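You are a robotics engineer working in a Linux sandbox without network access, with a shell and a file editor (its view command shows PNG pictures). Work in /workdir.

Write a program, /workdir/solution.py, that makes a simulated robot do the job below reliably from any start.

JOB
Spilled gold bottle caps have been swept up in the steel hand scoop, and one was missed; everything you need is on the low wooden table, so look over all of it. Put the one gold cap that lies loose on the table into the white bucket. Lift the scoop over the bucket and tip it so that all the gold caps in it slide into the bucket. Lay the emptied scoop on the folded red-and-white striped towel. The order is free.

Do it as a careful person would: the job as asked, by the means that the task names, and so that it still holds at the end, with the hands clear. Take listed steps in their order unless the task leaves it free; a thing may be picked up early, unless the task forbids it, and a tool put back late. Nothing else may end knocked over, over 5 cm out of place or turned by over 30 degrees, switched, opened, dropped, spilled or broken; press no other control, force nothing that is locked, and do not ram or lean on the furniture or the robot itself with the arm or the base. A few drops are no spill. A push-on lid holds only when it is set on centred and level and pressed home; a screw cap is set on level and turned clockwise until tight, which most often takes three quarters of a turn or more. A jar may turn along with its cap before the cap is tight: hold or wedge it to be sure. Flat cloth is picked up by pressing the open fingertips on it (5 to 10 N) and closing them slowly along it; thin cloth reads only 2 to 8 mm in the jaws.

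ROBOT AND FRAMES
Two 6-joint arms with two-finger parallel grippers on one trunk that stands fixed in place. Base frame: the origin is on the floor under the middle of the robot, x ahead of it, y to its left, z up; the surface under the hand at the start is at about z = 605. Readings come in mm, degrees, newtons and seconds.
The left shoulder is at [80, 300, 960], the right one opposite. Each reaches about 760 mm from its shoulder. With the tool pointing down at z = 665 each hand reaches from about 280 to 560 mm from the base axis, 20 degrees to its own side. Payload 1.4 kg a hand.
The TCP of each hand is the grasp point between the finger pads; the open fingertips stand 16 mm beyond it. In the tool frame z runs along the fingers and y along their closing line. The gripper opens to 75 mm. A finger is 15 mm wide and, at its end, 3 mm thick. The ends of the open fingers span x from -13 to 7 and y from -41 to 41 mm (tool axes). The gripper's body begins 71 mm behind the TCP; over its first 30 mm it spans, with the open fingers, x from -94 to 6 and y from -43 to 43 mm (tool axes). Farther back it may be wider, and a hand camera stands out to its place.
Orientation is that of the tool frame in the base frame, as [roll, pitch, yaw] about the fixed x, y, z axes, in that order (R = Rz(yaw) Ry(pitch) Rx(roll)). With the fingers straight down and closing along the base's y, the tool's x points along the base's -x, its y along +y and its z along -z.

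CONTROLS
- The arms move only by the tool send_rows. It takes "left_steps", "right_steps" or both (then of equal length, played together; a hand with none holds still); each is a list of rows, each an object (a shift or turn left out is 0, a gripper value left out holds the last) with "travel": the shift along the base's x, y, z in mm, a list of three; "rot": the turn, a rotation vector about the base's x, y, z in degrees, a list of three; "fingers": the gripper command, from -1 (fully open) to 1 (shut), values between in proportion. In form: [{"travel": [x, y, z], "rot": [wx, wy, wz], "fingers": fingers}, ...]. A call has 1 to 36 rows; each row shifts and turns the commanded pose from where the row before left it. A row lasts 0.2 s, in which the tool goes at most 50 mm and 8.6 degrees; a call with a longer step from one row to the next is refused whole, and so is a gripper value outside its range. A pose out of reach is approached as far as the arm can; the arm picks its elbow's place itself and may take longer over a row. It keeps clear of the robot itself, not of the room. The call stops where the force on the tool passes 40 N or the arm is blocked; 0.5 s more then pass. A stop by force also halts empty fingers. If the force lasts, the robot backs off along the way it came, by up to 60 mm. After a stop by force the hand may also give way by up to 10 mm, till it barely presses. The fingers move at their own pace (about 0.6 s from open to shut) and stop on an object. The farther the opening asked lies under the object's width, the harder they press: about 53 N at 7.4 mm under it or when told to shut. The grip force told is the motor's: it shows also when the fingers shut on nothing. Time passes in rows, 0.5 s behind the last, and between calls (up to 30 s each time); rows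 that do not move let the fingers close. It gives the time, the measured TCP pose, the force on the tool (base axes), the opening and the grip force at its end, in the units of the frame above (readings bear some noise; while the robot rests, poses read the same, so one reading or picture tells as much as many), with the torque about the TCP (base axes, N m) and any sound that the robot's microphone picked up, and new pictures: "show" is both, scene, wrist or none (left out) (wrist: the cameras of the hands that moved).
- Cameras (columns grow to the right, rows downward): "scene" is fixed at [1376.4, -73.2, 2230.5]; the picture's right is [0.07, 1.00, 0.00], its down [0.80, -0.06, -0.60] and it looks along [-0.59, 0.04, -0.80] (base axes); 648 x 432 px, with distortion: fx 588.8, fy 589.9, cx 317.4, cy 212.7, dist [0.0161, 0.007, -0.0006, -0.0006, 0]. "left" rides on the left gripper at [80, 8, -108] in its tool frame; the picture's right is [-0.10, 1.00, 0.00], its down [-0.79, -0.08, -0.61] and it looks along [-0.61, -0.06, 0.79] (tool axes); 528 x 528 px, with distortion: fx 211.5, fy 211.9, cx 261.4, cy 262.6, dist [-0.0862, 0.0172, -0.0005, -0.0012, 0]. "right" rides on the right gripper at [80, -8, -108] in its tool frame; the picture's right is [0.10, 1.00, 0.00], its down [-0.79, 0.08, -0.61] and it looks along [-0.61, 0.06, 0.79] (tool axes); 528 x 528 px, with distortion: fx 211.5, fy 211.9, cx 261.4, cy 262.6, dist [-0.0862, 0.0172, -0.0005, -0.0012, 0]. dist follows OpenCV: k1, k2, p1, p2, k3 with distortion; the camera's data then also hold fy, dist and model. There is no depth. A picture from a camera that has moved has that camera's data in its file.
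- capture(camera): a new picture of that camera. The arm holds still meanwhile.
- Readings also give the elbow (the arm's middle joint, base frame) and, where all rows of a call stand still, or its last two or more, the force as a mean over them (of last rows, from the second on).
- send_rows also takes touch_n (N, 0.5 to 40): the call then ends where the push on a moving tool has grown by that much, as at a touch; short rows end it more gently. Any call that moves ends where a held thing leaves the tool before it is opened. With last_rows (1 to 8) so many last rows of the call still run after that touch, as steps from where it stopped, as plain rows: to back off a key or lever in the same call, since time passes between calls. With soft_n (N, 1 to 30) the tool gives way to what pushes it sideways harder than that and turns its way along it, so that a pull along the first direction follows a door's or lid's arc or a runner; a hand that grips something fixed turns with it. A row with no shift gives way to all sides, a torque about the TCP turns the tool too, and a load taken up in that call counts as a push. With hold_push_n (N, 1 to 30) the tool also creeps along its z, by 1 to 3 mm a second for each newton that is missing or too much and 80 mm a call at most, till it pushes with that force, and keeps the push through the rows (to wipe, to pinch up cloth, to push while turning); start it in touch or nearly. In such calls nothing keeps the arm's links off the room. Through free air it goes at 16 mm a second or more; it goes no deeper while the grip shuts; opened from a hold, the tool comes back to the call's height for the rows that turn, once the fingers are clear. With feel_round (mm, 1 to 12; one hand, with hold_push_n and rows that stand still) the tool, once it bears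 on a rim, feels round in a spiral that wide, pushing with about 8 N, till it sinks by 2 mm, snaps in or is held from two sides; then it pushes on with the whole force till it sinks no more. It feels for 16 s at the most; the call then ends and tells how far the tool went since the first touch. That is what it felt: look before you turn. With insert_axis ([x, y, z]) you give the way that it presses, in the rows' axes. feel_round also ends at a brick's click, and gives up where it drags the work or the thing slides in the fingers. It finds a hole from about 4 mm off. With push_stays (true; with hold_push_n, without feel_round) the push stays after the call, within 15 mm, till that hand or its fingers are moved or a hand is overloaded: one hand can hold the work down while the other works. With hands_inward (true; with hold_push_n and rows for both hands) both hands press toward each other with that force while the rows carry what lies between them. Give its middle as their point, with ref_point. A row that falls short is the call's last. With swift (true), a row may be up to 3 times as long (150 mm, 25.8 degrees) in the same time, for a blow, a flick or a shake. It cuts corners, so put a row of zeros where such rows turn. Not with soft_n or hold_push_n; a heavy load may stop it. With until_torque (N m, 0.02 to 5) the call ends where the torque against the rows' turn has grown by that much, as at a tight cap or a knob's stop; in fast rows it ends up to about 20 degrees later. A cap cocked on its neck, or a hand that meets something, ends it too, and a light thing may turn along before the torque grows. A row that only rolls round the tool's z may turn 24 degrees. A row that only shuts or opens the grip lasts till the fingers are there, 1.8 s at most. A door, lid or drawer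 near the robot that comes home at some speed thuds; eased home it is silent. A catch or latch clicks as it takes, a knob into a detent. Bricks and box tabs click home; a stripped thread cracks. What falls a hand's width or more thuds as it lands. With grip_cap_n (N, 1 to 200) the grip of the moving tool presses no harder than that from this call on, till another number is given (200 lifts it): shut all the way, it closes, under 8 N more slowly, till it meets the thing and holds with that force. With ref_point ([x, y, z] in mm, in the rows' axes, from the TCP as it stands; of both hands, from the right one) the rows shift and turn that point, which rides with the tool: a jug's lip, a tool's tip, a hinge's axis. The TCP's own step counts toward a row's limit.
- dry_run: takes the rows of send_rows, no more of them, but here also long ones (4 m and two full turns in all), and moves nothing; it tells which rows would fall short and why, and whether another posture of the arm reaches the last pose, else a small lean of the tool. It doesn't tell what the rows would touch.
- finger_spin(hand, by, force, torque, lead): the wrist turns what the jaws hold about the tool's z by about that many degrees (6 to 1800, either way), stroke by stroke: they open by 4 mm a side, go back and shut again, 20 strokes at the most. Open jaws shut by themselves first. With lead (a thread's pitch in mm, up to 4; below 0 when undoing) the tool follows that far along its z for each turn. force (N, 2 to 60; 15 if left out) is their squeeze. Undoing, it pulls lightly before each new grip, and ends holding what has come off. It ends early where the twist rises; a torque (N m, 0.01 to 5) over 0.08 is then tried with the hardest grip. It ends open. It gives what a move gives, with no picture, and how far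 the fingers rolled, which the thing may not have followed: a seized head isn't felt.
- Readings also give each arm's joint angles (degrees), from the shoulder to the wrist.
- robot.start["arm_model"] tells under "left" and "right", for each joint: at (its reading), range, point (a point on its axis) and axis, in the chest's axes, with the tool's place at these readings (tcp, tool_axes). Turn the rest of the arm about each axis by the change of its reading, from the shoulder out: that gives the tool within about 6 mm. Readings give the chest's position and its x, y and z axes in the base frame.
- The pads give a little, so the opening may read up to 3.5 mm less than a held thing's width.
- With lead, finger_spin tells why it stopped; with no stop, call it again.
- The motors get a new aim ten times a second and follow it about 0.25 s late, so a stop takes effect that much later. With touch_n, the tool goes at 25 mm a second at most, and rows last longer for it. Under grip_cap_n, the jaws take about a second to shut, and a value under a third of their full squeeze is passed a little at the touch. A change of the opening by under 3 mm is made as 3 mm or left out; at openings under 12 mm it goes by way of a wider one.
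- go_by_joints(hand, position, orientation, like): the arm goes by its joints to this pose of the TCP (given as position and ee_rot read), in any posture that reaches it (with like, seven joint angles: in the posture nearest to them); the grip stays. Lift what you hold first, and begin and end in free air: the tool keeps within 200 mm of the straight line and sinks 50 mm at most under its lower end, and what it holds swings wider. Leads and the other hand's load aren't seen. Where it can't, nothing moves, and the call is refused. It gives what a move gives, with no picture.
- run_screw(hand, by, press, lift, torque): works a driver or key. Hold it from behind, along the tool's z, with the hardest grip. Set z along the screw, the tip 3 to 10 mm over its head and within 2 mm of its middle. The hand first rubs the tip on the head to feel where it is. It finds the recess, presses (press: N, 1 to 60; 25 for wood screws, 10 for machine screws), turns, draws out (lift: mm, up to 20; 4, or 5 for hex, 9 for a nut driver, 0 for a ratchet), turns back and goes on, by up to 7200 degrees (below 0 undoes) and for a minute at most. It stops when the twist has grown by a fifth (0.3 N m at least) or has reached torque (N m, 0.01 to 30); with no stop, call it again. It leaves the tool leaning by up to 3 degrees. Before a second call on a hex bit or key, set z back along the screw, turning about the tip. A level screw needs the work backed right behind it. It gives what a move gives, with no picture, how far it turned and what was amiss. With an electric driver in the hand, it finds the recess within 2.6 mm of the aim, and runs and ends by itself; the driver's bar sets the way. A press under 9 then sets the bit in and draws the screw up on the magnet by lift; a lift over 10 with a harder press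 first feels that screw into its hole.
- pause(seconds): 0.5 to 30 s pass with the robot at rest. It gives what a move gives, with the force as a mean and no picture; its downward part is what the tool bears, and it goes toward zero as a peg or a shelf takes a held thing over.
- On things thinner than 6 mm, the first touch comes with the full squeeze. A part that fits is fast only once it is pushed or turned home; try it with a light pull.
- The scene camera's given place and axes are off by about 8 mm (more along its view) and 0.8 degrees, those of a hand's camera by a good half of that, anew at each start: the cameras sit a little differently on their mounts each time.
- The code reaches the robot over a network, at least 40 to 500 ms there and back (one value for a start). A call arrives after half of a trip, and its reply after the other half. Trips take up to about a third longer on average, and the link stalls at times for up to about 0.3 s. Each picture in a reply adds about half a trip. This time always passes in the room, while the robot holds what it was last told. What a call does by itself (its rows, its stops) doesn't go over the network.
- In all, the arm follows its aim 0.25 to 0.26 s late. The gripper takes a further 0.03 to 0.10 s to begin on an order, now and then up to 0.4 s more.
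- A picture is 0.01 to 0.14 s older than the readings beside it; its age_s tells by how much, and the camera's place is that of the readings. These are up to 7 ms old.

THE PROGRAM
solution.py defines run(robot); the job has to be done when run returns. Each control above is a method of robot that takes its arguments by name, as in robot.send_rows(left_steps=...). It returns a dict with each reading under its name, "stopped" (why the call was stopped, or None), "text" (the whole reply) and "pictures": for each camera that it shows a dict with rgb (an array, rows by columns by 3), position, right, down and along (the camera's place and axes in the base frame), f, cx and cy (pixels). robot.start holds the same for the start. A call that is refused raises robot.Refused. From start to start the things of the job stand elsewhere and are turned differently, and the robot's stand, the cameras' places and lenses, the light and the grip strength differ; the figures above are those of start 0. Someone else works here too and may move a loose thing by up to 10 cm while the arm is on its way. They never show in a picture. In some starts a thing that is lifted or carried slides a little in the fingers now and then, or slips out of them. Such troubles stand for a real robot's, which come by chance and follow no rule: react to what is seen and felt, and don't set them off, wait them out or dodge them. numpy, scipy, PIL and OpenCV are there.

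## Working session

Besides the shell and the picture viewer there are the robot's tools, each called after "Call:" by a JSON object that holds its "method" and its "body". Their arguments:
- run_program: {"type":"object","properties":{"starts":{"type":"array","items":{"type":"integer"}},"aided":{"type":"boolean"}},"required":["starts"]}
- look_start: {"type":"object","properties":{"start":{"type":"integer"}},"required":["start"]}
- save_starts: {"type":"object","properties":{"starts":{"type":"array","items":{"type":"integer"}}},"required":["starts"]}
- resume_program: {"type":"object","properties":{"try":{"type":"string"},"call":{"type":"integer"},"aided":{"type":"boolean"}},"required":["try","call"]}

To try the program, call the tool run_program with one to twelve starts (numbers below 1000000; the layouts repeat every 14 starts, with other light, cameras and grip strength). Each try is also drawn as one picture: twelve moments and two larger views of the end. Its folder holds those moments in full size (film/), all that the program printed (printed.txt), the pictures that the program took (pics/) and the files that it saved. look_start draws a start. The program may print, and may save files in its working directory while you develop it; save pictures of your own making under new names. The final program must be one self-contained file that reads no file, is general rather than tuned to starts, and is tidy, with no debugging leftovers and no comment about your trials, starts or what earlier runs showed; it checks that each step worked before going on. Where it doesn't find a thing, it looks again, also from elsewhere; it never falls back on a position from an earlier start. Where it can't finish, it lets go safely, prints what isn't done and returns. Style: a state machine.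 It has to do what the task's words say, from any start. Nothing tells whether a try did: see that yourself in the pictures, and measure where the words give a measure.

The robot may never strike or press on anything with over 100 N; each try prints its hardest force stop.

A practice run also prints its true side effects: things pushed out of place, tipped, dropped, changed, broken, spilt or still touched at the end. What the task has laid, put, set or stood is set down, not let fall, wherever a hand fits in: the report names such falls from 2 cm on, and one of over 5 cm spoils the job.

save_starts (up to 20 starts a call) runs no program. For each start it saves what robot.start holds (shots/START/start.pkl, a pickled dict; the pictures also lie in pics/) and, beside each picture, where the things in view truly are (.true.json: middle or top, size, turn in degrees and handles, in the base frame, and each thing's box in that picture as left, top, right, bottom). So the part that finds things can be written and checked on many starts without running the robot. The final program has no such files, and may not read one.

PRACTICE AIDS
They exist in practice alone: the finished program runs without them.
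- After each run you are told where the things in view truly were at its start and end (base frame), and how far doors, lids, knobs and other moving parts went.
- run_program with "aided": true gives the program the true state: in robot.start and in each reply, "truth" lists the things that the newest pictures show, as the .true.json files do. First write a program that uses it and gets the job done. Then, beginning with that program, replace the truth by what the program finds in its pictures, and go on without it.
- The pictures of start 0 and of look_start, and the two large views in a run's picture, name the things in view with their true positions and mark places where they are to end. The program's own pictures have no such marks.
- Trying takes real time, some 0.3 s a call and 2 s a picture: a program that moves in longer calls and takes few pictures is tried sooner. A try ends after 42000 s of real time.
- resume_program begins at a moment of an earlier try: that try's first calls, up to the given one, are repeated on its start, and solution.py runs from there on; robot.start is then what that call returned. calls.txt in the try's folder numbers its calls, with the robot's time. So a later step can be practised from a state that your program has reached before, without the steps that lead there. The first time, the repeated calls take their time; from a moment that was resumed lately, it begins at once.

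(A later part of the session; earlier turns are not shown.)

```bash
cd /workdir && cat src/00_head.py src/10_see.py src/11_find.py
```

```text
"""Put the loose gold cap into the bucket, empty the scoop into it and lay the scoop on the towel.

Lengths are in mm and angles in degrees, in the base frame.  A pose is the vector
[x, y, z, yaw, pitch, bank].  With all three angles at zero the fingers point down and close
along y; pitch swings them away from the hand's camera and bank leans them sideways.
"""
import re
from dataclasses import dataclass
from enum import Enum, auto

import cv2
import numpy as np
from scipy import ndimage
from scipy.optimize import differential_evolution
from scipy.spatial.transform import Rotation

X, Y, Z, YAW, PITCH, BANK = range(6)
UP = np.array([0.0, 0.0, 1.0])
MIRROR = np.array([1.0, -1.0, 1.0])
FINGERS_DOWN = np.diag([-1.0, 1.0, -1.0])

TABLE_Z = 605.0
CAP_RADIUS, CAP_HEIGHT = 16.0, 16.0
RIM_Z, RIM_RADIUS = 868.0, 137.0
FLOOR_Z, FLOOR_RADIUS = 609.0, 100.0
TOWEL_Z, TOWEL_SIDE = 620.0, 160.0
HANDLE_Z = 630.0
TRAVEL_Z = 935.0
PINCH = np.array([-2.0, 0.0, 8.0])
FULL_GAP = 75.0

# The scoop's frame: origin where the handle meets the back plate, x along the handle.
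LIP = np.array([-130.0, 0.0, -22.0])
HOLLOW = np.array([-58.0, 0.0, -8.0])
SOLE = np.array([-33.0, 0.0, -25.0])
GRIP = np.array([53.0, 0.0, 0.0])
HANDLE_END = np.array([88.0, 0.0, 13.0])


# ---------------------------------------------------------------- geometry

def turn(rotvec):
    return Rotation.from_rotvec(rotvec, degrees=True).as_matrix()


def turn_between(first, second):
    return Rotation.from_matrix(second @ np.swapaxes(first, -1, -2)).as_rotvec(degrees=True)


def heading(angle):
    return np.stack([np.cos(np.radians(angle)), np.sin(np.radians(angle))], -1)


def bearing(vector):
    return np.degrees(np.arctan2(vector[1], vector[0]))


def apart(first, second):
    """Horizontal distance."""
    return np.linalg.norm(np.asarray(first)[..., :2] - np.asarray(second)[..., :2], axis=-1)


def over(value, limit):
    return np.maximum(value - limit, 0.0)


def ramp(value, low, high):
    return np.clip((value - low) / (high - low), 0.0, 1.0)


def interpolated(wanted, marks, rows):
    return np.stack([np.interp(wanted, marks, column) for column in rows.T], 1)


def grid(*ranges):
    return np.stack(np.meshgrid(*ranges, indexing="ij"), -1).reshape(-1, len(ranges))


def circle(radius, z, count=48):
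    return np.c_[radius * heading(np.arange(count) * 360 / count), np.full(count, z)]


def outline(chains, facing, spacing):
    """Points and outward normals along counter-clockwise chains of corners, and their mirror image."""
    points, normals = [], []
    for chain in map(np.array, chains):
        for start, edge in zip(chain, np.diff(chain, axis=0)):
            count = int(np.ceil(np.linalg.norm(edge) / spacing))
            normal = np.cross(edge, facing)
            points += [start + edge * (index + 0.5) / count for index in range(count)]
            normals += [normal / np.linalg.norm(normal)] * count
    return tuple(np.vstack([each, each * MIRROR]) for each in (points, normals))


def raised(pose, height):
    return pose + np.eye(6)[Z] * height


def crossing(first, second):
    """The angle between two lines with these bearings."""
    return (first - second + 90) % 180 - 90


def attitude(angles):
    yaw, pitch, bank = angles.T
    return Rotation.from_euler("ZXY", np.stack([yaw, bank, -pitch], -1), degrees=True).as_matrix()


def tool_axes(pose):
    return attitude(pose[..., YAW:]) @ FINGERS_DOWN


def from_tool(pose, points):
    return pose[:3] + points @ tool_axes(pose).T


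def tool_angles(axes):
    yaw, bank, pitch = Rotation.from_matrix(axes @ FINGERS_DOWN).as_euler("ZXY", degrees=True).T
    return np.stack([yaw, -pitch, bank], -1)


@dataclass
class Cap:
    """A cap's middle and, if it stands on its edge, the bearing of its axis."""
    middle: np.ndarray
    axis: float = None

    def askew(self, yaw):
        """How far a hand with that yaw has to turn to close squarely on it."""
        return 0.0 if self.axis is None else crossing(self.axis, yaw)


@dataclass
class Frame:
    """Where the scoop is, or many such places at once: in the base frame or in the tool frame."""
    origin: np.ndarray
    axes: np.ndarray

    def turned(self, vectors):
        return vectors @ np.swapaxes(self.axes, -1, -2)

    def place(self, points):
        return (self.origin if self.origin.ndim == 1 else self.origin[:, None]) + self.turned(points)

    def moved(self, changes):
        """Shifted and turned about the gripped point, along and about its own axes."""
        axes = self.axes @ turn(changes[..., 3:])
        return Frame(self.place(GRIP + changes[..., :3]) - axes @ GRIP, axes)

    def in_tool(self, pose):
        return Frame((self.origin - pose[:3]) @ tool_axes(pose), tool_axes(pose).T @ self.axes)

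    def in_base(self, pose):
        return Frame(from_tool(pose, self.origin), tool_axes(pose) @ self.axes)


# ---------------------------------------------------------------- pictures

WOOD_TINT = np.array([0.145, 0.23])


class View:
    """A picture from a hand's camera, with maps of what in it is wood, gold, red and grey.

    Tints are logarithms of the ratios red to green and green to blue, less the camera's cast.
    """

    def __init__(self, picture, pose, gap, cast=0.0, mount_error=(0.0, 0.0, 0.0)):
        self.pose, self.gap = pose.copy(), gap
        self.position = picture["position"] + tool_axes(pose) @ mount_error
        self.axes = np.transpose([picture["right"], picture["down"], picture["along"]])
        self.focal = np.array([picture["f"], picture.get("fy", picture["f"])])
        self.centre = np.array([picture["cx"], picture["cy"]])
        self.distortion = picture.get("dist", np.zeros(5))

        rgb = cv2.GaussianBlur(np.float32(picture["rgb"]), (0, 0), 0.8)
        self.logs = np.log(rgb + 10)
        self.tint = -np.diff(self.logs, axis=2) - cast * ramp(rgb.min(2, keepdims=True), 252, 225)
        reddish, yellowish = self.tint[..., 0], self.tint[..., 1]
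        warmth = self.tint @ WOOD_TINT / (WOOD_TINT @ WOOD_TINT) + 0.35 * ramp(rgb[..., 0], 235, 252)
        brassy = yellowish - 1.6 * reddish
        self.wood = ramp(warmth, 0.35, 0.7) * ramp(brassy, 0.2, 0.1) * ramp(brassy, -0.3, -0.15)
        self.gold = ramp(brassy + over(yellowish, 0.45), 0.12, 0.28) * ramp(yellowish, 0.15, 0.3)
        self.red = ramp(reddish - abs(yellowish), 0.13, 0.32)
        self.grey = ramp(abs(self.tint).sum(2), 0.3, 0.15)

        self.clear = np.ones(self.wood.shape, np.float32)
        y = gap / 2
        finger = np.array([(7, y - 1, 17), (7, y + 4, 17), (7, y + 29, -55), (7, y + 29, -70),
                           (-8, y - 1, 17), (-70, y - 1, -65)])
        body = np.array([(7, y + 27, -59), (7, 46, -82), (-30, 36, -150)])
        for part in finger, finger * MIRROR, np.vstack([body, body * MIRROR]):
            self.hide(from_tool(pose, part))

    def _stretch(self, flat):
        k1, k2, _, _, k3 = self.distortion
        square = np.minimum(flat[..., :1] ** 2 + flat[..., 1:] ** 2, 9)
        return 1 + square * (k1 + square * (k2 + square * k3))

    def project(self, points):
        local = (points - self.position) @ self.axes
        flat = local[..., :2] / np.maximum(local[..., 2:], 1.0)
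        return self.centre + self.focal * flat * self._stretch(flat)

    def on_plane(self, pixels, z):
        """Where the pixels' rays meet the level plane at that height."""
        flat = distorted = (pixels - self.centre) / self.focal
        for _ in range(12):
            flat = distorted / self._stretch(flat)
        rays = flat @ self.axes[:, :2].T + self.axes[:, Z]
        return self.position + rays * (z - self.position[Z]) / np.minimum(rays[..., 2:], -1e-3)

    def sample(self, points, *maps):
        """How far the points are in sight, and the value of each map where they show."""
        where = np.moveaxis(self.project(points), -1, 0)[::-1]
        return [ndimage.map_coordinates(each, where, order=1) for each in (self.clear, *maps)]

    def steps(self, points, normals, width, *maps):
        """How much each map falls from inside an outline to outside it; zero where out of sight."""
        sight, *values = self.sample(np.stack([points - width * normals, points + width * normals]), *maps)
        return [(inner - outer) * sight.prod(0) for inner, outer in values]

    def share(self, points, feature):
        """The mean of a map over those of the points that are in sight."""
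        sight, values = self.sample(points, feature)
        return (sight * values).sum() / max(sight.sum(), 1)

    def ground_z(self, points):
        """The height of what shows round a thing, at these points: the towel's or the table's."""
        on_towel = self.share(points, self.red) > 0.05 and self.share(points, self.wood) < 0.45
        return TOWEL_Z if on_towel else TABLE_Z

    def silhouette(self, points):
        mask = np.zeros(self.clear.shape, np.uint8)
        return cv2.fillConvexPoly(mask, cv2.convexHull(np.int32(self.project(points).round())), 1) > 0

    def hide(self, points):
        self.clear[self.silhouette(points)] = 0


def colour_cast(view):
    """What the camera adds to every tint, judged from the commonest pair of a grey and a wood."""
    tints = view.tint[(view.logs.min(2) > 4) & (view.logs.max(2) < 5.55)]
    bins = np.arange(-0.3, 0.7, 0.01)
    counts = ndimage.gaussian_filter(np.histogram2d(*tints.T, bins)[0], 3)
    pairs = counts * ndimage.shift(counts, -85 * WOOD_TINT)
    grey = bins[list(np.unravel_index(pairs.argmax(), pairs.shape))]
    wood = tints[(abs(tints - grey - WOOD_TINT) < 0.1).all(1)]
    return np.median(wood, 0) - WOOD_TINT if len(wood) > 2000 else np.zeros(2)


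def mount_error(view):
    """How far the camera is from its stated place on the hand, judged from the dark fingers."""
    y = view.gap / 2
    points, normals = outline(
        [[(-31.5, y, -22.5), (-6.5, y, 14.5), (5.5, y, 14.5), (5.5, y + 2.7, 14.5),
          (5.5, y + 7.5, -11.5), (5.5, y + 17, -34)]], facing=(-0.5, 0, 0.87), spacing=3)
    normals = normals @ tool_axes(view.pose).T
    backdrop = np.minimum(view.logs.max(2) + abs(view.tint).sum(2), 5.3)
    view.clear[:] = 1

    def cost(errors):
        shifted = from_tool(view.pose, points - errors[:, None])
        return 2e-4 * (errors ** 2).sum(1) + sum(
            np.tanh(view.steps(shifted, normals, width, backdrop)[0]).mean(1) for width in (0.8, 2.5))

    trials = grid(*[np.arange(-18, 19, 3.0)] * 3)
    rough = trials[cost(trials).argmin()]
    return minimise(cost, rough - 7, rough + 7, rounds=25)


# ---------------------------------------------------------------- finding things

GLIMPSE = 0.2
CELL = 3.0
CHART = np.stack(np.meshgrid(np.arange(150, 850, CELL), np.arange(-600, 600, CELL), indexing="ij"), -1)

CAP_SHAPE = np.vstack([circle(CAP_RADIUS, sign * CAP_HEIGHT / 2) for sign in (-1, 1)])
SCOOP_OUTLINE = outline(
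    [[(88, 0, 13), (81, 8, 10), (62, 9, 5), (25, 7, 1), (8, 7, 1)],
     [(0, 12, 14), (0, 33, 14), (-50, 36, 13), (-75, 37, 9), (-95, 36.5, 1), (-110, 34, -8),
      (-122, 24, -15), (-130, 9, -21), (-130, 0, -21)]], facing=UP, spacing=5)
SCOOP_BACK = np.linspace((-3, -34, 11), (0, 32, 17), 30)
SCOOP_SIDES = np.vstack([np.linspace(SCOOP_BACK[0], (-60, -37.5, 9), 30),
                         np.linspace(SCOOP_BACK[-1], (-60, 35.5, 12.5), 30)])


def ground_chart(view, z):
    """How far each cell of the chart is in sight, is bare wood, and is striped cloth."""
    sight, wood, red = view.sample(np.dstack([CHART, np.full(CHART.shape[:2], z)]), view.wood, view.red)
    disc = cv2.getStructuringElement(cv2.MORPH_ELLIPSE, (15, 15))
    return sight, wood, cv2.morphologyEx(np.uint8(sight * red > 0.4), cv2.MORPH_CLOSE, disc)


def best_match(chart, points, weights, yaws, handicap=0.0):
    """The x, y and yaw at which weighted points gather most from a chart, less that cell's handicap."""
    bins = (np.arange(-50, 52) - 0.5) * CELL
    scores = []
    for yaw in yaws:
        x, y, _ = turn(yaw * UP) @ points.T
        kernel = np.histogram2d(x, y, bins, weights=weights)[0]
        scores.append(cv2.filter2D(np.float32(chart), -1, kernel, borderType=cv2.BORDER_CONSTANT) - handicap)
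    index, row, column = np.unravel_index(np.argmax(scores), np.shape(scores))
    return np.r_[CHART[row, column], yaws[index]]


def bucket_shape(bucket, margin):
    return [*bucket, 0] + np.vstack([circle(RIM_RADIUS + margin, RIM_Z), circle(FLOOR_RADIUS, FLOOR_Z)])


def bowl_shape(scoop, margin):
    return scoop.place(grid([LIP[X] - margin, margin], [-37 - margin, 37 + margin], [-22, 15]))


def find_bucket(view):
    """The x and y of the middle of the white bucket's rim, from its outline and the rim's bright top.

    The outline runs along the foot where the outer wall faces the camera, and along the rim elsewhere.
    A fit is a shift and a lean about x and y, which takes up the error in the camera's attitude.
    """
    rim, foot, outward = circle(RIM_RADIUS, RIM_Z), circle(FLOOR_RADIUS, FLOOR_Z), circle(1, 0)
    wall_normals = outward - UP * (RIM_RADIUS - FLOOR_RADIUS) / (RIM_Z - FLOOR_Z)
    bright = view.logs.min(2)
    white = 0.7 * bright + 0.4 * (view.grey - view.wood)

    def placed(fits, points):
        lean = np.radians(fits[:, None, 3:]) @ np.eye(2, 3)
        return fits[:, None, :3] + points + np.cross(lean, points - RIM_Z * UP)

    def falls(fits, *widths):
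        facing = ((view.position - fits[:, None, :3] - rim) * wall_normals).sum(2, keepdims=True) > 0
        points = placed(fits, np.where(facing, foot, rim))
        scale = np.maximum(np.linalg.norm(points - view.position, axis=2, keepdims=True) / 300, 1)
        return np.tanh([3 * view.steps(points, outward, scale * width, white)[0] for width in widths])

    def cost(fits):
        inner_edge = view.steps(placed(fits, rim - 8 * outward), -outward, 3, bright)[0]
        return ((fits - [0, 0, 8, 0, 0]) ** 2 @ [0, 0, 2e-4, 4e-3, 4e-3]
                - (falls(fits, 1.5, 4, 10).sum(0) + np.tanh(8 * inner_edge)).mean(1))

    trials = grid(*view.pose[:2, None] + np.arange(-450, 451, 12.5), [0, 18], [0], [0])
    rough = trials[falls(trials, 12, 30).sum((0, 2)).argmax()]
    play = np.array([28, 28, 24, 5, 5])
    fit = best_of(cost, rough - play, rough + play, axis=Z, rounds=30)[None]
    body = placed(fit, np.vstack([circle(radius, z) for radius in (45, 90) for z in (FLOOR_Z, RIM_Z)]))
    outlined = (falls(fit, 4, 10).max(0) > 0.3).mean() > 0.38
    return fit[0, :2] if outlined and view.share(body, view.grey + view.gold) > 0.85 else None


def cap_patches(view):
    """The pixels of each patch of gold that is as large as a cap on the table, and that cap's middle."""
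    def hull(pixels):
        return cv2.moments(cv2.convexHull(np.float32(view.on_plane(pixels, z)[:, :2])))

    z = TABLE_Z + CAP_HEIGHT / 2
    labels, _ = ndimage.label(cv2.morphologyEx(np.uint8(view.gold > 0.5), cv2.MORPH_OPEN, np.ones((3, 3))))
    for index, box in enumerate(ndimage.find_objects(labels), 1):
        pixels = np.argwhere(labels[box] == index)[:, ::-1] + [box[1].start, box[0].start]
        seen = hull(pixels)
        if len(pixels) >= 30 and seen["m00"] > 0 and view.clear[box].mean() > 0.3:
            middle = np.array([seen["m10"] / seen["m00"], seen["m01"] / seen["m00"], z])
            steep = apart(middle, view.position) < 4 * (view.position[Z] - z)
            if steep and 0.38 < hull(view.project(middle + CAP_SHAPE))["m00"] / seen["m00"] < 2.4:
                yield pixels, middle


def find_cap(view, near, within):
    """The cap on the table or the towel that is nearest to a place."""
    def widths(pixels):
        return np.ptp(view.on_plane(pixels, middle[Z])[:, :2] @ heading(bearings).T, axis=0)

    def misfit(shape):
        return np.std(widths(patch) - widths(view.project(middle + shape)))

    patch, middle = min(cap_patches(view), key=lambda each: apart(each[1], near), default=(None, None))
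    if patch is None or apart(middle, near) > within:
        return None
    bearings = np.arange(0, 180, 10)
    misfits = [misfit(CAP_SHAPE[:, ::-1] @ turn(axis * UP).T) for axis in bearings]
    ground = view.ground_z(middle + circle(2 * CAP_RADIUS, 0))
    if min(misfits) + 1.2 < misfit(CAP_SHAPE):
        return Cap(view.on_plane(view.project(middle), ground + CAP_RADIUS), bearings[np.argmin(misfits)])
    return Cap(view.on_plane(view.project(middle), ground + CAP_HEIGHT / 2))


def gold_amount(view, shape):
    """How many caps' worth of gold shows where the picture has that shape."""
    radius = CAP_RADIUS * view.focal[X] / np.linalg.norm(shape.mean(0) - view.position)
    gold = cv2.morphologyEx(np.uint8(view.gold * view.clear > 0.5), cv2.MORPH_OPEN, np.ones((3, 3)))
    return gold[view.silhouette(shape)].sum() / (np.pi * radius ** 2)


def shows_gold(view, shape):
    return gold_amount(view, shape) > GLIMPSE


def find_scoop(view, near=None):
    """The level frame of the lying scoop, from the shape that it cuts out of the wood or the red stripes.

    With near, it is taken to lie about as that frame does, and less of it need show.
    """
    points, normals = SCOOP_OUTLINE
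    handle, left = points[:, X] > 0, points[:, Y] > 0
    ground = np.maximum(view.wood, view.red)
    colours = 2 * view.logs.mean(2), 4 * view.tint[..., 0], 6 * view.tint[..., 1]

    def steps(frames, width, *maps):
        return view.steps(frames.place(points), frames.turned(normals), width, *maps)

    def sharpness(frames):
        return np.mean([np.tanh(np.linalg.norm(steps(frames, width, *colours), axis=0))
                        for width in (1.0, 2.5)], axis=(0, -1))

    def cost(changes):
        frames = rough.moved(changes)
        return 0.3 * steps(frames, 4, ground)[0].mean(1) - sharpness(frames) + changes[:, 2:4] ** 2 @ [3e-4, 4e-5]

    sight, wood, cloth = ground_chart(view, HANDLE_Z + 8)
    yaws, handicap = np.arange(-180, 180, 6), 0.0
    if near is not None:
        yaws, handicap = bearing(near.axes[:, X]) + np.arange(-18, 19, 6), 0.35 * apart(CHART, near.origin)
    x, y, yaw = best_match(sight * (np.maximum(wood, cloth) - 0.5),
                           np.vstack([points + 7 * normals, points - 5 * normals]),
                           np.r_[1 + handle, -1 - handle], yaws, handicap)
    rough = Frame(np.array([x, y, HANDLE_Z]), turn(yaw * UP))
    lift = view.ground_z(rough.place((points + 10 * normals)[abs(points[:, X] + 45) < 44])) - TABLE_Z
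    rough.origin = view.on_plane(view.project(rough.origin), HANDLE_Z + lift)
    play = np.array([25, 9, 10, 24, 0, 8])
    change = best_of(cost, -play, play, axis=X, parts=4, rounds=25)
    scoop = rough.moved(change)
    contrast = -steps(scoop, 4, ground)[0]
    in_sight = view.sample(scoop.place(points))[0].mean()
    outlined = in_sight > 0.35 and sharpness(scoop) > 0.16 + 0.22 * in_sight
    stands_out = near is not None or (in_sight > 0.5 and min(contrast[left].mean(), contrast[~left].mean()) > 0.08)
    plain = view.share(scoop.place((points - 14 * normals)[~handle]), view.red) < 0.05
    return rough.moved(change * [1, 1, 1, 0, 0, 1]) if outlined and stands_out and plain else None


def find_hold(view, first_hold):
    """How the scoop sits in the hand by now, from the edges of its back plate and its sides."""
    def sharp_edges(axis):
        slope = np.linalg.norm(np.gradient(np.dstack([view.logs.mean(2), 2 * view.tint]), axis=axis), axis=2)
        edges = ramp(ndimage.white_tophat(slope, np.roll([7, 1], axis)), 0.006, 0.04)
        return sum(weight * ndimage.gaussian_filter(edges, blur) for blur, weight in ((1, 1), (3, 1), (9, -0.6)))

    def cost(changes):
        frames = first_hold.in_base(view.pose).moved(changes)
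        return (0.03 * np.hypot(1, changes / [3, 1, 2, 8, 4, 2]).sum(1)
                - view.sample(frames.place(SCOOP_BACK), across)[1].mean(1)
                - 2 * view.sample(frames.place(SCOOP_SIDES), along)[1].mean(1))

    across, along = sharp_edges(0), sharp_edges(1)
    change = best_of(cost, [-12, -2, -6, -30, -42, -11], [12, 2, 6, 12, 12, 11], axis=4, parts=9)
    return first_hold.moved(change) if cost(change[None]) < -2.2 else None


def find_towel(view, near=None):
    """The x, y and yaw of the square of red stripes.

    With near it may be mostly hidden, and is taken to lie there unless cloth or bare wood tell otherwise.
    """
    sight, wood, cloth = ground_chart(view, TOWEL_Z)
    chart = sight * np.where(cloth, 1, -0.1 - wood)
    yaws, handicap = np.arange(-45, 45, 6), 0.0
    if near is not None:
        yaws, handicap = near[2:], 3 * apart(CHART, near)
    square = grid(*[np.linspace(-0.48, 0.48, 52) * TOWEL_SIDE] * 2, [0])
    towel = best_match(chart - chart.min(), square, None, yaws, handicap)
    surface = [*towel[:2], TOWEL_Z] + square @ turn(towel[2] * UP).T
    in_sight = view.sample(surface)[0].mean()
    striped = view.share(surface, view.red) > 0.1 and view.share(surface, view.grey) > 0.35
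    found = striped and in_sight > 0.4 if near is None else striped or in_sight < 0.2
    return towel if found else None
```

```bash
cd /workdir && cat src/20_plan.py src/30_arm.py; cat dev/logger.py; cat dev/build; cat dev/ed.py; cat dev/sum.py; cat dev/views.py
```

```text
# ---------------------------------------------------------------- planning

WRIST = np.array([-44.0, 0.0, -166.0])
UPPER_ARM, FOREARM, WRIST_LINK = 264.0, 252.3, 74.0
ELBOW_CRANK = np.radians(13.76)
STRETCHED_SAG = 7.0

# Limits of the shoulder, of the wrist's three joints, and of the reach, short of a straight elbow.
JOINT_LIMITS = 112.0, 83.0, 78.0, 113.0
REACH_LIMITS = 192.0, 503.0
MOST_STRAIN = 8.0

# The front and the top of the robot's trunk and of its chest.
BODY = (165.0, 870.0), (120.0, 1000.0)

# Balls (x, y, z, radius) round the wrist's motors (outward, sideways, along) and round the scoop.
WRIST_BALLS = np.array(
    [(88, 24 * np.cos(a), 24 * np.sin(a), 6) for a in np.radians([0, 45, 90, 135, 180])]
    + [(88, 17, -40, 6), (88, -17, -40, 6), (60, 0, 0, 30), (60, 0, -20, 30),
       (0, 10, -74, 33), (0, -10, -74, 33), (0, 0, -45, 38)])
SCOOP_BALLS = np.array(
    [(x, y, z, 5) for x in (-3, -40, -80)
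     for y, z in ((-33, 9), (-27, -10), (0, -20), (27, -10), (33, 9))]
    + [(-112, -26, -11, 5), (-112, 26, -11, 5), (-127, 0, -20, 5), (50, 0, 3, 10), (76, 0, 6, 10)],
    float)


def hand_balls(side, gap):
    """Balls round the hand in the tool frame; the first four are the ends of the fingers."""
    half = gap / 2
    pairs = [(-3, half, 9, 7), (-10, half, -12, 14), (0, half + 8, -35, 10), (-25, half + 5, -35, 13)]
    pairs += [(x, half + 14, -58, 12) for x in (-2, -30, -58, -86)]
    pairs += [(x, 32, -80, 14) for x in (-4, -44, -84)]
    balls = [(x, sign * y, z, r) for x, y, z, r in pairs for sign in (-1, 1)]
    balls += [(-82, 0, -85, 16), (-82, 0, -112, 18)]
    balls += [(87 + x, 8 * side + y, -117 + z, 3)
              for x, z in ((13, 2), (2, -13), (-13, -2), (-2, 13)) for y in (-10, 10)]
    balls += [(-44, 0, z, 31) for z in (-105, -125, -145, -165, -185)]
    balls += [(x, 6 * side, -120, 8) for x in (5, 25, 45, 62)]
    return np.array(balls, float)


def arm_base(side):
    return np.array([60.0, 300.0 * side, 960.0])


def posture(side, poses):
    """How far poses overstrain the joints, and the balls round the wrist and the forearm."""
    def dot(a, b):
        return (a * b).sum(-1)

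    def swung(angle):
        return outward * np.sin(angle)[:, None] + UP * np.cos(angle)[:, None]

    axes = tool_axes(poses)
    wrist = poses[:, :3] + axes @ WRIST
    outward = (wrist - arm_base(side)) * [1, 1, 0]
    outward /= np.linalg.norm(outward, axis=1, keepdims=True)
    sideways = np.cross(UP, outward)
    slope = np.arctan2(dot(axes[..., Z], outward), axes[:, Z, Z]) % (2 * np.pi)
    along = swung(slope)
    motor = np.cross(along, sideways)
    hinge = wrist - WRIST_LINK * along
    span = hinge - arm_base(side) - 20 * outward
    reach = np.linalg.norm(span, axis=1)
    bend = np.arccos(np.clip(
        (reach ** 2 - UPPER_ARM ** 2 - FOREARM ** 2) / (2 * UPPER_ARM * FOREARM), -1, 1))
    shoulder = (np.arctan2(dot(span, outward), span[:, Z])
                - np.arctan2(FOREARM * np.sin(bend), UPPER_ARM + FOREARM * np.cos(bend)))
    forearm = shoulder + bend + ELBOW_CRANK
    joints = np.degrees([shoulder, slope - forearm,
                         np.arcsin(np.clip(dot(axes[..., Z], sideways), -1, 1)),
                         np.arctan2(dot(axes[..., Y], motor), -dot(axes[..., X], motor))]).T
    strain = 2 * (over(abs(joints), JOINT_LIMITS).sum(1) + abs(reach - np.clip(reach, *REACH_LIMITS)))

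    lengths = np.arange(30, 200, 20)
    centres = np.concatenate(
        [wrist[:, None] + WRIST_BALLS[:, :3] @ np.stack([motor, sideways, along], 1),
         hinge[:, None] - lengths[:, None] * swung(forearm)[:, None]], 1)
    centres[..., Z] -= STRETCHED_SAG * ramp(reach, 350, 500)[:, None]
    return strain, centres, np.r_[WRIST_BALLS[:, 3], np.full(len(lengths), 30)]


def bucket_distance(points, bucket, inside):
    """Distance of points from the bucket and its bail; below zero on the wrong side of the wall."""
    radius, z = apart(points, bucket), points[..., Z]
    share = np.clip((z - TABLE_Z) / (RIM_Z - TABLE_Z), 0, 1)
    beyond_wall = radius - (FLOOR_RADIUS + 2 + share * (RIM_RADIUS - FLOOR_RADIUS - 7))
    across = np.where(inside, -beyond_wall, beyond_wall)
    from_wall = np.where(z < RIM_Z, across, np.hypot(across, z - RIM_Z)) - 2
    return np.minimum(from_wall, np.hypot(radius - RIM_RADIUS - 8, z - RIM_Z + 22) - 12)


def minimise(cost, low, high, rounds=50):
    """The best point of a box, for a cost that takes many points at once."""
    return differential_evolution(
        lambda points: cost(points.T), list(zip(low, high)), maxiter=rounds, popsize=20, tol=0,
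        seed=0, recombination=0.9, polish=False, vectorized=True, updating="deferred").x


def best_of(cost, low, high, axis, parts=2, rounds=40):
    """As minimise, but with a search of its own for each slice of the box along one axis."""
    cuts = np.linspace(low[axis], high[axis], parts + 1)
    cut = np.arange(len(low)) == axis
    options = np.array([minimise(cost, np.where(cut, first, low), np.where(cut, last, high), rounds)
                        for first, last in zip(cuts, cuts[1:])])
    return options[cost(options).argmin()]


def bringing(point, target, angles):
    """The poses with these angles that bring a point of the tool frame to the target."""
    poses = np.concatenate([np.zeros_like(angles), angles], -1)
    poses[..., :3] = target - tool_axes(poses) @ point
    return poses


def blend(first, second, shares):
    """Poses on the way from one to the other, along which the wrist goes straight."""
    wrists = from_tool(first, WRIST) + np.outer(shares, from_tool(second, WRIST) - from_tool(first, WRIST))
    return bringing(WRIST, wrists, first[3:] + np.outer(shares, second[3:] - first[3:]))


def trace(waypoints, parts=30):
    shares = np.linspace(0, 1, parts + 1)[1:]
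    return np.vstack([waypoints[0]] + [blend(a, b, shares) for a, b in zip(waypoints, waypoints[1:])])


@dataclass
class Planner:
    """Finds poses that one arm reaches while it and a held scoop keep off the bucket and the table."""
    side: int
    bucket: np.ndarray
    gap: float
    hold: Frame = None

    def judge(self, poses):
        """For each pose: how far it is beyond the robot's limits, and the room left round the arm."""
        strain, centres, radii = posture(self.side, poses)
        balls, may_touch, lead = hand_balls(self.side, self.gap), 4, np.zeros(3)
        if self.hold is not None:
            balls = np.vstack([np.c_[self.hold.place(SCOOP_BALLS[:, :3]), SCOOP_BALLS[:, 3]], balls])
            may_touch, lead = may_touch + len(SCOOP_BALLS), self.hold.place(LIP)
        axes = tool_axes(poses)
        centres = np.concatenate([poses[:, None, :3] + balls[:, :3] @ np.swapaxes(axes, 1, 2), centres], 1)
        radii = np.r_[balls[:, 3], radii]
        room = (centres[..., Z] - radii)[:, may_touch:].min(1) - TABLE_Z + 10
        for front, top in BODY:
            strain += over(radii + 15, np.hypot(over(centres[..., X], front), over(centres[..., Z], top))).max(1)
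        if self.bucket is not None:
            inside = apart(poses[:, :3] + axes @ lead, self.bucket)[:, None] < FLOOR_RADIUS + 10
            room = np.minimum(room, (bucket_distance(centres, self.bucket, inside) - radii).min(1))
        return strain, room

    def cost(self, poses, ample=35.0):
        strain, room = self.judge(poses)
        return 10 * strain + over(ample, room) + 2 * over(12.0, room) + 6 * over(3.0, room)

    def allows(self, poses, least_room=0.0):
        strain, room = self.judge(np.array(poses))
        return strain.max() < MOST_STRAIN and room.min() > least_room

    def eased(self, pose, before, low, high, ample=35.0):
        """The pose, changed within bounds so that it and the way to it are in reach and clear."""
        def cost(trials):
            change = ((trials - pose) * [1, 1, 1, 2, 4, 4]) ** 2
            return self.cost(trials, ample) + self.cost((trials + before) / 2, ample) + 0.012 * change.sum(1)

        return minimise(cost, low, high, rounds=20) if cost(pose[None]) > 0 else pose

    def shaft(self, bottom):
        """Poses from the bottom one up to the travel height."""
        step = np.array([40, 40, 0, 15, 8, 8] if self.hold is None else [40, 40, 0, 15, 0, 0])
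        poses = [bottom]
        for z in np.linspace(bottom[Z], TRAVEL_Z, 10)[1:]:
            straight = raised(poses[-1], z - poses[-1][Z])
            play = step * (0.5 if len(poses) == 1 else 1)
            poses.append(self.eased(straight, poses[-1], straight - play, straight + play))
        return np.array(poses)

    def route(self, start, goal):
        """Waypoints from one pose above the bucket's height to another."""
        play = np.array([90, 90, 0, 0, 20, 20] if self.hold is None else [90, 90, 0, 20, 4, 8])
        poses = [start]
        for pose in blend(start, goal, np.arange(1, 6) / 6):
            poses.append(self.eased(pose, poses[-1], pose - play, raised(pose + play, 80), ample=60))
        return [*poses[1:], goal]

    def cap_grasp(self, cap, failed_yaws=()):
        """The pose that has a cap between the ends of the fingers, turned away from yaws that have failed."""
        plain = bearing(cap.middle - arm_base(self.side))

        def cost(angles):
            poses = bringing(PINCH, cap.middle, angles)
            return (self.cost(poses) + self.cost(raised(poses, 45)) + 0.6 * abs(cap.askew(angles[:, 0]))
                    + (abs(angles - [plain, 0, 0]) * [0.05, 0.5, 2.0]).sum(1) + 6 * over(abs(angles[:, 2]), 5)
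                    + sum(0.4 * over(70, abs(crossing(angles[:, 0], yaw))) for yaw in failed_yaws))

        return bringing(PINCH, cap.middle, best_of(cost, [plain - 115, -25, -12], [plain + 115, 28, 12], axis=0))

    def floor_pose(self):
        """A roomy pose that has a held cap on the bucket's floor, or as near to it as the arm gets."""
        plain = bearing(self.bucket - arm_base(self.side)[:2])
        z = FLOOR_Z + CAP_HEIGHT + 1

        def cost(poses):
            lift = poses[:, Z] - z
            return self.cost(poses) + 0.01 * (poses[:, PITCH:] ** 2).sum(1) + 0.4 * lift + 0.035 * lift ** 2

        return best_of(cost, [*self.bucket - 70, z, plain - 125, -30, -30],
                       [*self.bucket + 70, z + 45, plain + 125, 30, 30], axis=YAW, rounds=80)

    def rim_grasp(self, bucket, direction):
        """The most upright pose that closes across the bucket's rim on the side that faces this way."""
        point = np.r_[bucket + RIM_RADIUS * heading(direction), RIM_Z + 12]
        plain = bearing(point - arm_base(self.side))
        fixed = [*point, plain + crossing(direction + 90, plain)]
        return minimise(lambda poses: self.cost(raised(poses, 70)) + 0.02 * (poses[:, PITCH:] ** 2).sum(1),
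                        [*fixed, -35, -35], [*fixed, 35, 35], rounds=25)

    def handle_grasp(self, scoop):
        """The most upright pose that closes across the handle, if it can be with the camera over the bowl."""
        def cost(poses):
            return (self.cost(poses) + self.cost(raised(poses, 55))
                    + 0.5 * abs(poses[:, PITCH] - 5) + 2 * abs(poses[:, BANK]))

        for sign in 1, -1:
            fixed = [*scoop.place(GRIP), bearing(sign * scoop.axes[:, X])]
            pose = minimise(cost, [*fixed, -25, -25], [*fixed, 36, 25], rounds=25)
            if self.allows([pose]):
                break
        return pose

    def carrying(self, point, target, angles):
        """The poses that give the held scoop this yaw, tip and bank and bring a point of it to the target."""
        return bringing(self.hold.place(point), target, tool_angles(attitude(angles) @ self.hold.axes.T))

    def pour(self):
        """Poses that tip the held scoop from about level to nearly upright, its lip over the bucket."""
        heights = RIM_Z + np.array([70.0, 50.0, 20.0, -5.0, -20.0, -25.0])
        share = np.linspace(0, 1, len(heights))[:, None]

        def stages(trials):
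            """Per stage: the lip's offset from the bucket's axis, and the scoop's yaw, tip and bank."""
            return trials[:, None, :5] * (1 - share) + trials[:, None, 5:] * share

        def poses(trials):
            chain = stages(trials).reshape(-1, 5)
            lips = np.c_[chain[:, :2] + self.bucket, np.tile(heights, len(trials))]
            return self.carrying(LIP, lips, chain[:, 2:])

        def cost(trials):
            first, last, chain = trials[:, :5], trials[:, 5:], stages(trials)
            stray = apart(chain, [0, 0]) + 0.8 * abs(chain[..., 4])
            return (self.cost(poses(trials), 30).reshape(len(trials), -1).sum(1)
                    + (chain ** 2 @ [0.004, 0.004, 0, 0, 0.03] + 6 * over(stray, 90)).sum(1)
                    + 0.2 * abs(first[:, 2] - last[:, 2]) + 0.05 * abs(first[:, 2])
                    + 2 * first[:, 3] + 3 * over(first[:, 3], 3) - 3 * last[:, 3])

        middle = np.array([0, 0, 70 * self.side, 4, 0, 0, 0, 20 * self.side, 79, 0])
        play = np.array([90, 90, 90, 9, 52, 90, 90, 90, 5, 48])
        return poses(minimise(cost, middle - play, middle + play, rounds=90)[None])

    def lay(self, towel):
        """The pose that rests the held scoop on the towel's middle, by preference level and diagonal."""
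        def poses(angles):
            return self.carrying(SOLE, [*towel[:2], TOWEL_Z + 1], angles)

        def cost(angles):
            hands, (yaw, tip, bank) = poses(angles), angles.T
            return (0.7 * sum(self.cost(raised(hands, height), 50) for height in (0, 40, 100))
                    + 0.15 * abs(yaw - 40 * self.side) + 0.2 * abs((yaw - towel[2]) % 90 - 45)
                    + 8 * abs(tip) + 70 * np.tanh((bank / 15) ** 2) + 1.5 * abs(hands[:, BANK]))

        return poses(best_of(cost, [-120, -4, -22], [120, 6, 10], axis=0))


# ---------------------------------------------------------------- the arms

FELL_SHORT = re.compile(r"out of reach.*?row (\d+).*?short by ([\d.]+) mm and ([\d.]+) degrees")


class Setback(Exception):
    """A step did not work; the robot backs off, looks afresh and tries again."""


class Arm:
    """One arm with its camera: the last readings, the pose last told, and the way back up."""

    def __init__(self, robot, name):
        self.robot, self.name = robot, name
        self.side = 1 if name == "left" else -1
        self._read(robot.start)
        self.aim = self.pose.copy()
        self.way_out = [raised(self.pose, TRAVEL_Z - self.pose[Z])]
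        self.cast = colour_cast(View(robot.start["pictures"][name], self.pose, self.gap))
        self.mount_errors = []
        self._calibrate(robot.start["pictures"][name])

    def _read(self, reply):
        axes = Rotation.from_euler("xyz", reply[self.name + "_ee_rot"], degrees=True).as_matrix()
        self.pose = np.r_[reply[self.name + "_position"], tool_angles(axes)]
        shoulder, *_, wrist = reply[self.name + "_joint angles"]
        self.pose[YAW] += 360 * round((shoulder - wrist - self.pose[YAW]) / 360)
        self.gap = reply[self.name + "_finger_gap"]
        self.push_up = reply[self.name + "_contact_force"][Z]

    def _calibrate(self, picture):
        self.mount_errors.append(mount_error(View(picture, self.pose, self.gap, self.cast)))

    def _send(self, rows, **options):
        reply = self.robot.send_rows(**{self.name + "_steps": rows}, **options)
        self._read(reply)
        return reply

    def _play(self, poses):
        """Sends poses as rows, and goes on after a row that falls a little short."""
        while len(poses):
            part = np.vstack([self.aim, poses[:36]])
            axes = tool_axes(part)
            reply = self._send([{"travel": shift.tolist(), "rot": rot.tolist()} for shift, rot
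                                in zip(np.diff(part[:, :3], axis=0), turn_between(axes[:-1], axes[1:]))])
            if reply["stopped"]:
                self.aim = self.pose.copy()
                raise Setback(reply["stopped"].split(";")[0])
            short = FELL_SHORT.search(reply["text"])
            row = int(short[1]) if short else len(part) - 1
            shortfall = np.repeat([float(short[2]), float(short[3])] if short else [0, 0], 3)
            error = np.clip(self.pose - part[row], -shortfall, shortfall)
            self.aim = part[row] + error
            if shortfall[X] > 25 or shortfall[YAW] > 10:
                raise Setback(f"the {self.name} arm cannot reach")
            poses = poses[row:] + np.outer(np.linspace(1, 0, len(poses) - row + 1)[1:], error)

    def _rows(self, waypoints, speed):
        path = trace([self.aim, *waypoints])
        axes = tool_axes(path)
        effort = np.maximum(np.linalg.norm(np.diff(path[:, :3], axis=0), axis=1) / (0.2 * speed),
                            np.linalg.norm(turn_between(axes[:-1], axes[1:]), axis=1) / (0.045 * speed))
        progress = np.r_[0, np.cumsum(effort + 1e-9)]
        count = int(np.ceil(progress[-1])) + 2
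        pace = np.minimum(3, np.minimum(np.arange(count) + 1, count - np.arange(count)))
        return interpolated(np.cumsum(pace) / pace.sum() * progress[-1], progress, path)

    def move(self, waypoints, speed=160.0):
        """Goes through the waypoints, starting and ending gently."""
        if len(waypoints):
            self._play(self._rows(waypoints, speed))

    def retreat(self, speed=160.0):
        """Rises the way it came down."""
        self.move([pose for pose in self.way_out if pose[Z] > self.aim[Z] + 10], speed)
        self.way_out = []

    def lower(self, shaft, slack):
        """Sinks in short steps until it is slack under the shaft's bottom or rests on something.

        The soft arm is steered sideways onto the shaft.  A touch shows as a height that no
        longer follows the command, or follows it slowly against a push from below.
        """
        free_lag = np.clip(self.pose[Z] - self.aim[Z], 2, 9)
        for count in range(20):
            height = self.pose[Z]
            left = height - shaft[0, Z] + slack
            if left < 2:
                break
            step = np.clip(left / 2, 4, 8)
            here, goal = interpolated([height, height - step], shaft[:, Z], shaft)
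            goal[Z] = self.aim[Z] - step
            steered = goal + (self.aim - (here + self.pose) / 2) * [1, 1, 0, 0, 0, 0]
            if posture(self.side, steered[None])[0] < MOST_STRAIN:
                goal = steered
            self._play(blend(self.aim, goal, [0.5, 1.0]))
            pressed = self.pose[Z] - self.aim[Z] - free_lag
            sunk = height - self.pose[Z]
            stalled = count > 0 and sunk < 1.5
            if pressed > (9 if stalled else 16) or (sunk < step / 2 and self.push_up > 9):
                self._play(blend(self.aim, raised(self.aim, pressed), [0.5, 1.0]))
                break

    def settle(self):
        """Lets the arm come to rest, and goes on from there if a stop has left it far off its aim."""
        self._read(self.robot.pause(seconds=1.5))
        self.aim = np.clip(self.aim, self.pose - 10, self.pose + 10)

    def open(self, gap):
        self._send([{"fingers": 1 - 2 * gap / FULL_GAP}] * 2)

    def grip(self, force):
        self._send([{"fingers": 1.0}] * 3, grip_cap_n=force)

    def look(self):
        picture = self.robot.capture(camera=self.name)["pictures"][self.name]
        if len(self.mount_errors) < 5 and self.gap > 50 and self.pose[Z] > TABLE_Z + 100:
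            self._calibrate(picture)
        return View(picture, self.pose, self.gap, self.cast, np.median(self.mount_errors, 0))




import pickle as _pickle, time as _time, builtins as _b, traceback as _tb
np.set_printoptions(precision=1, suppress=True, linewidth=220)
_lines = []
def _note(*a): _lines.append(' '.join(str(x) for x in a))
def print(*a): _note('>>>', *a); _b.print(*a)
class _Log:
    def __init__(s, robot):
        if len(robot.start.get('pictures', {})) < 3: robot.start['pictures'] = {c: robot.capture(camera=c)['pictures'][c] for c in ('scene', 'right', 'left')}
        s.r = robot; s.start = robot.start; s.Refused = robot.Refused; s.items = []; s.last = robot.start; s.n = 0; s.seen = {}; s.np = 0
        s.keep(robot.start); s.truth(robot.start)
    def keep(s, o):
        import sys
        f = sys._getframe(2); names = []
        while f and len(names) < 9:
            n = f.f_code.co_name; f = f.f_back
            if n == 'run': break
            if not n.startswith(('_', '<')) and n not in ('move', 'move_over', 'look'): names.append(n)
        e = {k: v for k, v in s.last.items() if k not in ('pictures', 'text')}
        e['truth'] = o.get('truth'); e['tag'] = '>'.join(names[::-1]); e['n'] = s.n
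        e['pictures'] = {c: {**p, 'rgb': cv2.imencode('.png', np.array(p['rgb']))[1]} for c, p in o.get('pictures', {}).items()}
        s.np += len(e['pictures']); s.items.append(e); return e['tag']
    def truth(s, o):
        if o.get('truth'):
            tr = o['truth']; caps = [t['centre'] for t in tr if t['name'] == 'spare screw cap']
            now = {t['name'].split()[-1]: (t['centre'], t['yaw'], t['tilt']) for t in tr if t['name'] in ('bucket', 'flour scoop', 'folded tea towel')}
            now['caps'] = caps
            ch = {k: v for k, v in now.items() if s.seen.get(k) != v}; s.seen.update(now)
            if ch: _note('      truth', ch)
    def send_rows(s, **k):
        o = s.r.send_rows(**k); s.last = o; s.n += 1; tag = s.keep(o)
        h = 'left' if 'left_steps' in k else 'right'
        p = np.r_[o[h + '_position'], tool_angles(Rotation.from_euler('xyz', o[h + '_ee_rot'], degrees=True).as_matrix())]
        _note(f"#{s.n} t{o['time']} {h[0]} {tag} n{len(k[h+'_steps'])} {p} F{o[h+'_contact_force']} g{o[h+'_finger_gap']}/{o[h+'_grasp_force']}",
              ('STOP ' + o['stopped'][8:75]) if o['stopped'] else '', [l for l in o['text'].split('\n') if 'reach' in l or 'heard' in l or 'clear of' in l] or '')
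        return o
    def pause(s, **k):
        o = s.r.pause(**k); s.last = o; s.n += 1; _note(f"#{s.n} pause", s.keep(o)); return o
    def capture(s, **k):
        o = s.r.capture(**k); s.n += 1; tag = s.keep(o); _note(f"#{s.n} capture {k['camera']} pic{s.np-1} {tag}"); s.truth(o); return o
def _watch(name):
    f = globals()[name]
    def _g(*a, **k):
        r = f(*a, **k)
        _note('     ', name, (r.origin, Rotation.from_matrix(r.axes if name != 'find_hold' else a[1].axes.T @ r.axes).as_euler('ZYX', degrees=True)) if isinstance(r, Frame) else r); return r
    globals()[name] = _g
for _n in 'find_bucket find_cap find_scoop find_hold find_towel gold_amount mount_error'.split(): _watch(_n)
def _prelude(log): pass
_run = run
def run(robot):
    log = _Log(robot)
    try: _prelude(log); _run(log)
    except Exception: print(_tb.format_exc()[-900:])
    finally:
        _pickle.dump(log.items, open('log.pkl', 'wb')); open('trace.txt', 'w').write('\n'.join(_lines) + '\n')
#!/bin/bash
cd /workdir; cat src/*.py "$@" > solution.py && python -c "import solution" && wc -l solution.py; rm -rf __pycache__
class Ed:
    def __init__(s,name):
        import glob; s.p=glob.glob(f'/workdir/src/{name}*')[0]; s.s=open(s.p).read()
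    def __enter__(s): return s
    def __exit__(s,t,*a):
        if t is None: open(s.p,'w').write(s.s)
    def rep(s,a,b,n=1):
        assert s.s.count(a)==n,(s.s.count(a),a); s.s=s.s.replace(a,b)
    def between(s,a,b,new):
        i=s.s.index(a); j=s.s.index(b,i); s.s=s.s[:i]+new+s.s[j:]
"""one line per run: final truth and notable events"""
import sys,glob,re; sys.path.insert(0,'/workdir/dev')
from data import *
for d in sorted(sum([glob.glob('/workdir/runs/'+a+'*') for a in sys.argv[1:]],[]),key=lambda d:(d.split('/')[-1][:3],int(re.search(r'start(\d+)',d)[1]))):
    try: L=pickle.load(open(d+'/log.pkl','rb'))
    except Exception: print(d,'no log'); continue
    T0={};T={}
    for e in L:
        for t in e.get('truth') or []: T0.setdefault(t['name'],t); T[t['name']]=t
    s=int(re.search(r'start(\d+)',d)[1]); o=f"{d.split('/')[-1]} L{s%14} t{L[-1]['time']:.0f} n{L[-1]['n']}"
    if T:
        c=lambda T,n:np.array(T[n]['centre'])
        o+=f" bucket{(c(T,'bucket')-c(T0,'bucket'))[:2]} towel{(c(T,'folded tea towel')-c(T0,'folded tea towel'))[:2]} scoop-towel{c(T,'flour scoop')-c(T,'folded tea towel')} tilt{T['flour scoop']['tilt']}"
        cs=[[t['centre'] for t in e['truth'] if t['name']=='spare screw cap'] for e in L if e.get('truth')]; cs=[k for k in cs if len(k)==3][-1]
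        o+=f" in{sum(np.linalg.norm((np.array(k)-c(T,'bucket'))[:2])<105 and 610<k[2]<660 for k in cs)}"
    tr=open(d+'/trace.txt').read()
    m=re.search(r'put_cap>release>open n2 \[\s*\S+\s+\S+\s+(\S+)',tr)
    o+=f" rel{m[1] if m else '-'} short{tr.count('out of reach')} "+' | '.join(l[4:70] for l in tr.split('\n') if l.startswith('>>>') and 'is done' not in l)
    print(o)
import sys,os; sys.path.insert(0,'/workdir/dev')
from data import *
from common import rpy
S=source('00_','10_','11_','20_')
def pose(e,c): return np.r_[e[c+"_position"],S.tool_angles(rpy(e[c+"_ee_rot"]))]
CAL={}
def calib(key,e,c,p):
    if (key,c) not in CAL:
        v=S.View(p,pose(e,c),e[c+'_finger_gap']); CAL[key,c]=S.colour_cast(v),S.mount_error(v)
    return CAL[key,c]
def views(run,pick=lambda i,e,c:True):
    """calibrated hand views of a run (or of a saved start, by number)"""
    if isinstance(run,int):
        st,T=start(run); L=[(st,c,st['pictures'][c],T) for c in('scene','right','left')]
    else: L=list(shots(run))
    for e,c,p,T in L[:3]:
        if c!='scene': calib(run,e,c,p)
    for i,(e,c,p,T) in enumerate(L):
        if c!='scene' and pick(i,e,c):
            v=S.View(p,pose(e,c),e[c+'_finger_gap'],*CAL[run,c]); v.rgb=p['rgb']; v.T=T; v.label=f'{str(run).replace("_start","s")}/{i}'; v.name=c; v.e=e
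            yield v
def dots(v,im,P,col=(0,255,0),k=1,r=1):
    for u in (v.project(np.atleast_2d(P))+.5)*k-.5: cv2.circle(im,tuple(int(x) for x in u.round()),r,col,-1)
R7=[f'007_start{s}' for s in range(20,32)]
```

```bash
cd /workdir && ls; wc /tmp/168.txt /tmp/169.txt; cut -c1-220 /tmp/169.txt | head -120
```

```text
dev
pics
runs
shots
solution.py
src
start0
   7   66  353 /tmp/168.txt
  64  559 3087 /tmp/169.txt
  71  625 3440 total
 truth {bucket: ([500 -100 737] -90 0) scoop: ([450 210 626] 0 0) towel: ([340 70 613] -90 0) caps: [[444 -321 613] [450
 scoop (([461.9 207 629.4]) [-5.7 0 0 ]))
 cap ([ 429 -308.9 613 ]) axis=None)
 cap ([ 438.2 -314.9 613 ]) axis=None)
 cap ([ 441.2 -318.1 613 ]) axis=None)
 cap ([ 441.8 -320.3 613 ]) axis=None)
 truth {caps: [[524 -137 934] [450 208 622] [414 209 621]]}
 truth {caps: [[524 -137 933] [450 208 622] [414 209 621]]}
#36 t59.1 r put_cap n18 [ 530.2 -132.2 665.2 141.9 -22 -2.3] F[-4.5 -2.5 3.4] g31.7/18.3 
 truth {bucket: ([500 -99 737] -89 0) caps: [[531 -139 617] [450 208 622] [414 209 621]]}
 scoop (([460.1 207 629.6]) [-5.9 0 0 ]))
 cap None
 scoop (([476.2 218.1 630.5]) [-5.3 0 0 ]))
 scoop (([474.4 218.4 626.7]) [-5.8 0 0 ]))
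 scoop (([471.8 217.7 626.8]) [-6.4 0 0 ]))
>>> POUR: stopped in row 9 (left hand): the held thing left the tool
 truth {scoop: ([464 217 626] 3 21) caps: [[531 -139 617] [393 218 620] [334 222 613]]}
 scoop (([474.1 215.7 631.8]) [-2.9 0 0 ]))
 cap None
 cap ([306.6 218 613 ]) axis=None)
 cap ([337.1 216.7 613 ]) axis=None)
 cap ([337.1 220.3 613 ]) axis=None)
 cap ([335.2 219.9 613 ]) axis=None)
 cap None
>>> PICK_CAP: the cap is no longer there
 scoop (([474 215.6 631.8]) [-2.7 0 0 ]))
 cap None
 cap ([326.7 230.7 613 ]) axis=None)
 cap ([331 220.1 613 ]) axis=None)
 cap ([329.6 218.2 613 ]) axis=None)
 truth {scoop: ([464 210 626] 3 0) caps: [[531 -139 617] [393 212 621] [334 222 613]]}
 cap ([329.4 218 613 ]) axis=None)
 truth {scoop: ([462 209 626] 2 0) caps: [[531 -139 617] [391 211 621] [413 220 923]]}
 truth {caps: [[531 -139 617] [391 211 621] [416 219 860]]}
 truth {caps: [[531 -139 617] [391 211 621] [416 219 859]]}
 scoop (([483.1 203.5 631.2]) [-4. 0. 0]))
 truth {caps: [[531 -139 617] [391 211 621] [427 208 724]]}
 scoop (([482.8 203 629.2]) [-4.3 0 0 ]))
#161 t245.6 l return_cap n6 [422.3 206.9 666.3 -4 0.1 0 ] F[-3 0.7 1.1] g31/17.2 
#170 t255.5 l return_cap n7 [420.4 208.1 724.4 -4.2 -0.5 0.1] F[1.9 -0.2 -3.6] g41/0.1 
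#171 t256.7 l return_cap>look_over_scoop n3 [448.9 204.3 732.9 -4.1 0.4 0 ] F[-8.2 0.6 1.8] g41/0.1 
 truth {caps: [[531 -139 617] [389 208 620] [422 207 621]]}
#173 t258.1 l return_cap>look_over_scoop n3 [421 208.7 725.6 -4.3 -0.7 0.2] F[7 -2.6 -4] g41/0 
 scoop (([482.8 208.2 628.4]) [-3.5 0 0 ]))
 scoop (([472.4 205.2 628.6]) [-3.9 0 0 ]))
 cap None
 scoop (([488.4 217.4 626.9]) [-3.2 0 0 ]))
 scoop (([486.6 219.6 627.6]) [-3.1 0 0 ]))
 scoop (([484 218.1 626.5]) [-3.6 0 0 ]))
 scoop (([482.1 217.7 627.6]) [-4.1 0 0 ]))
>>> POUR: stopped in row 7 (left hand): the held thing left the tool
 truth {scoop: ([469 205 626] 4 0) caps: [[531 -139 617] [375 202 619] [413 200 621]]}
 scoop (([515.9 200.9 634 ]) [-1.1 0 0 ]))
 cap None
 cap ([348.8 193.4 621 ]) axis=np.int64(20))
 cap ([392.4 191.5 621 ]) axis=np.int64(80))
 cap ([384 199.1 621 ]) axis=np.int64(150))
 cap None
>>> PICK_CAP: the cap is no longer there
 scoop (([516.9 201.2 633.5]) [-1.1 0 0 ]))
 cap None
 cap ([349.1 192.8 621 ]) axis=np.int64(30))
 cap None
>>> PICK_CAP: the cap is no longer there
```

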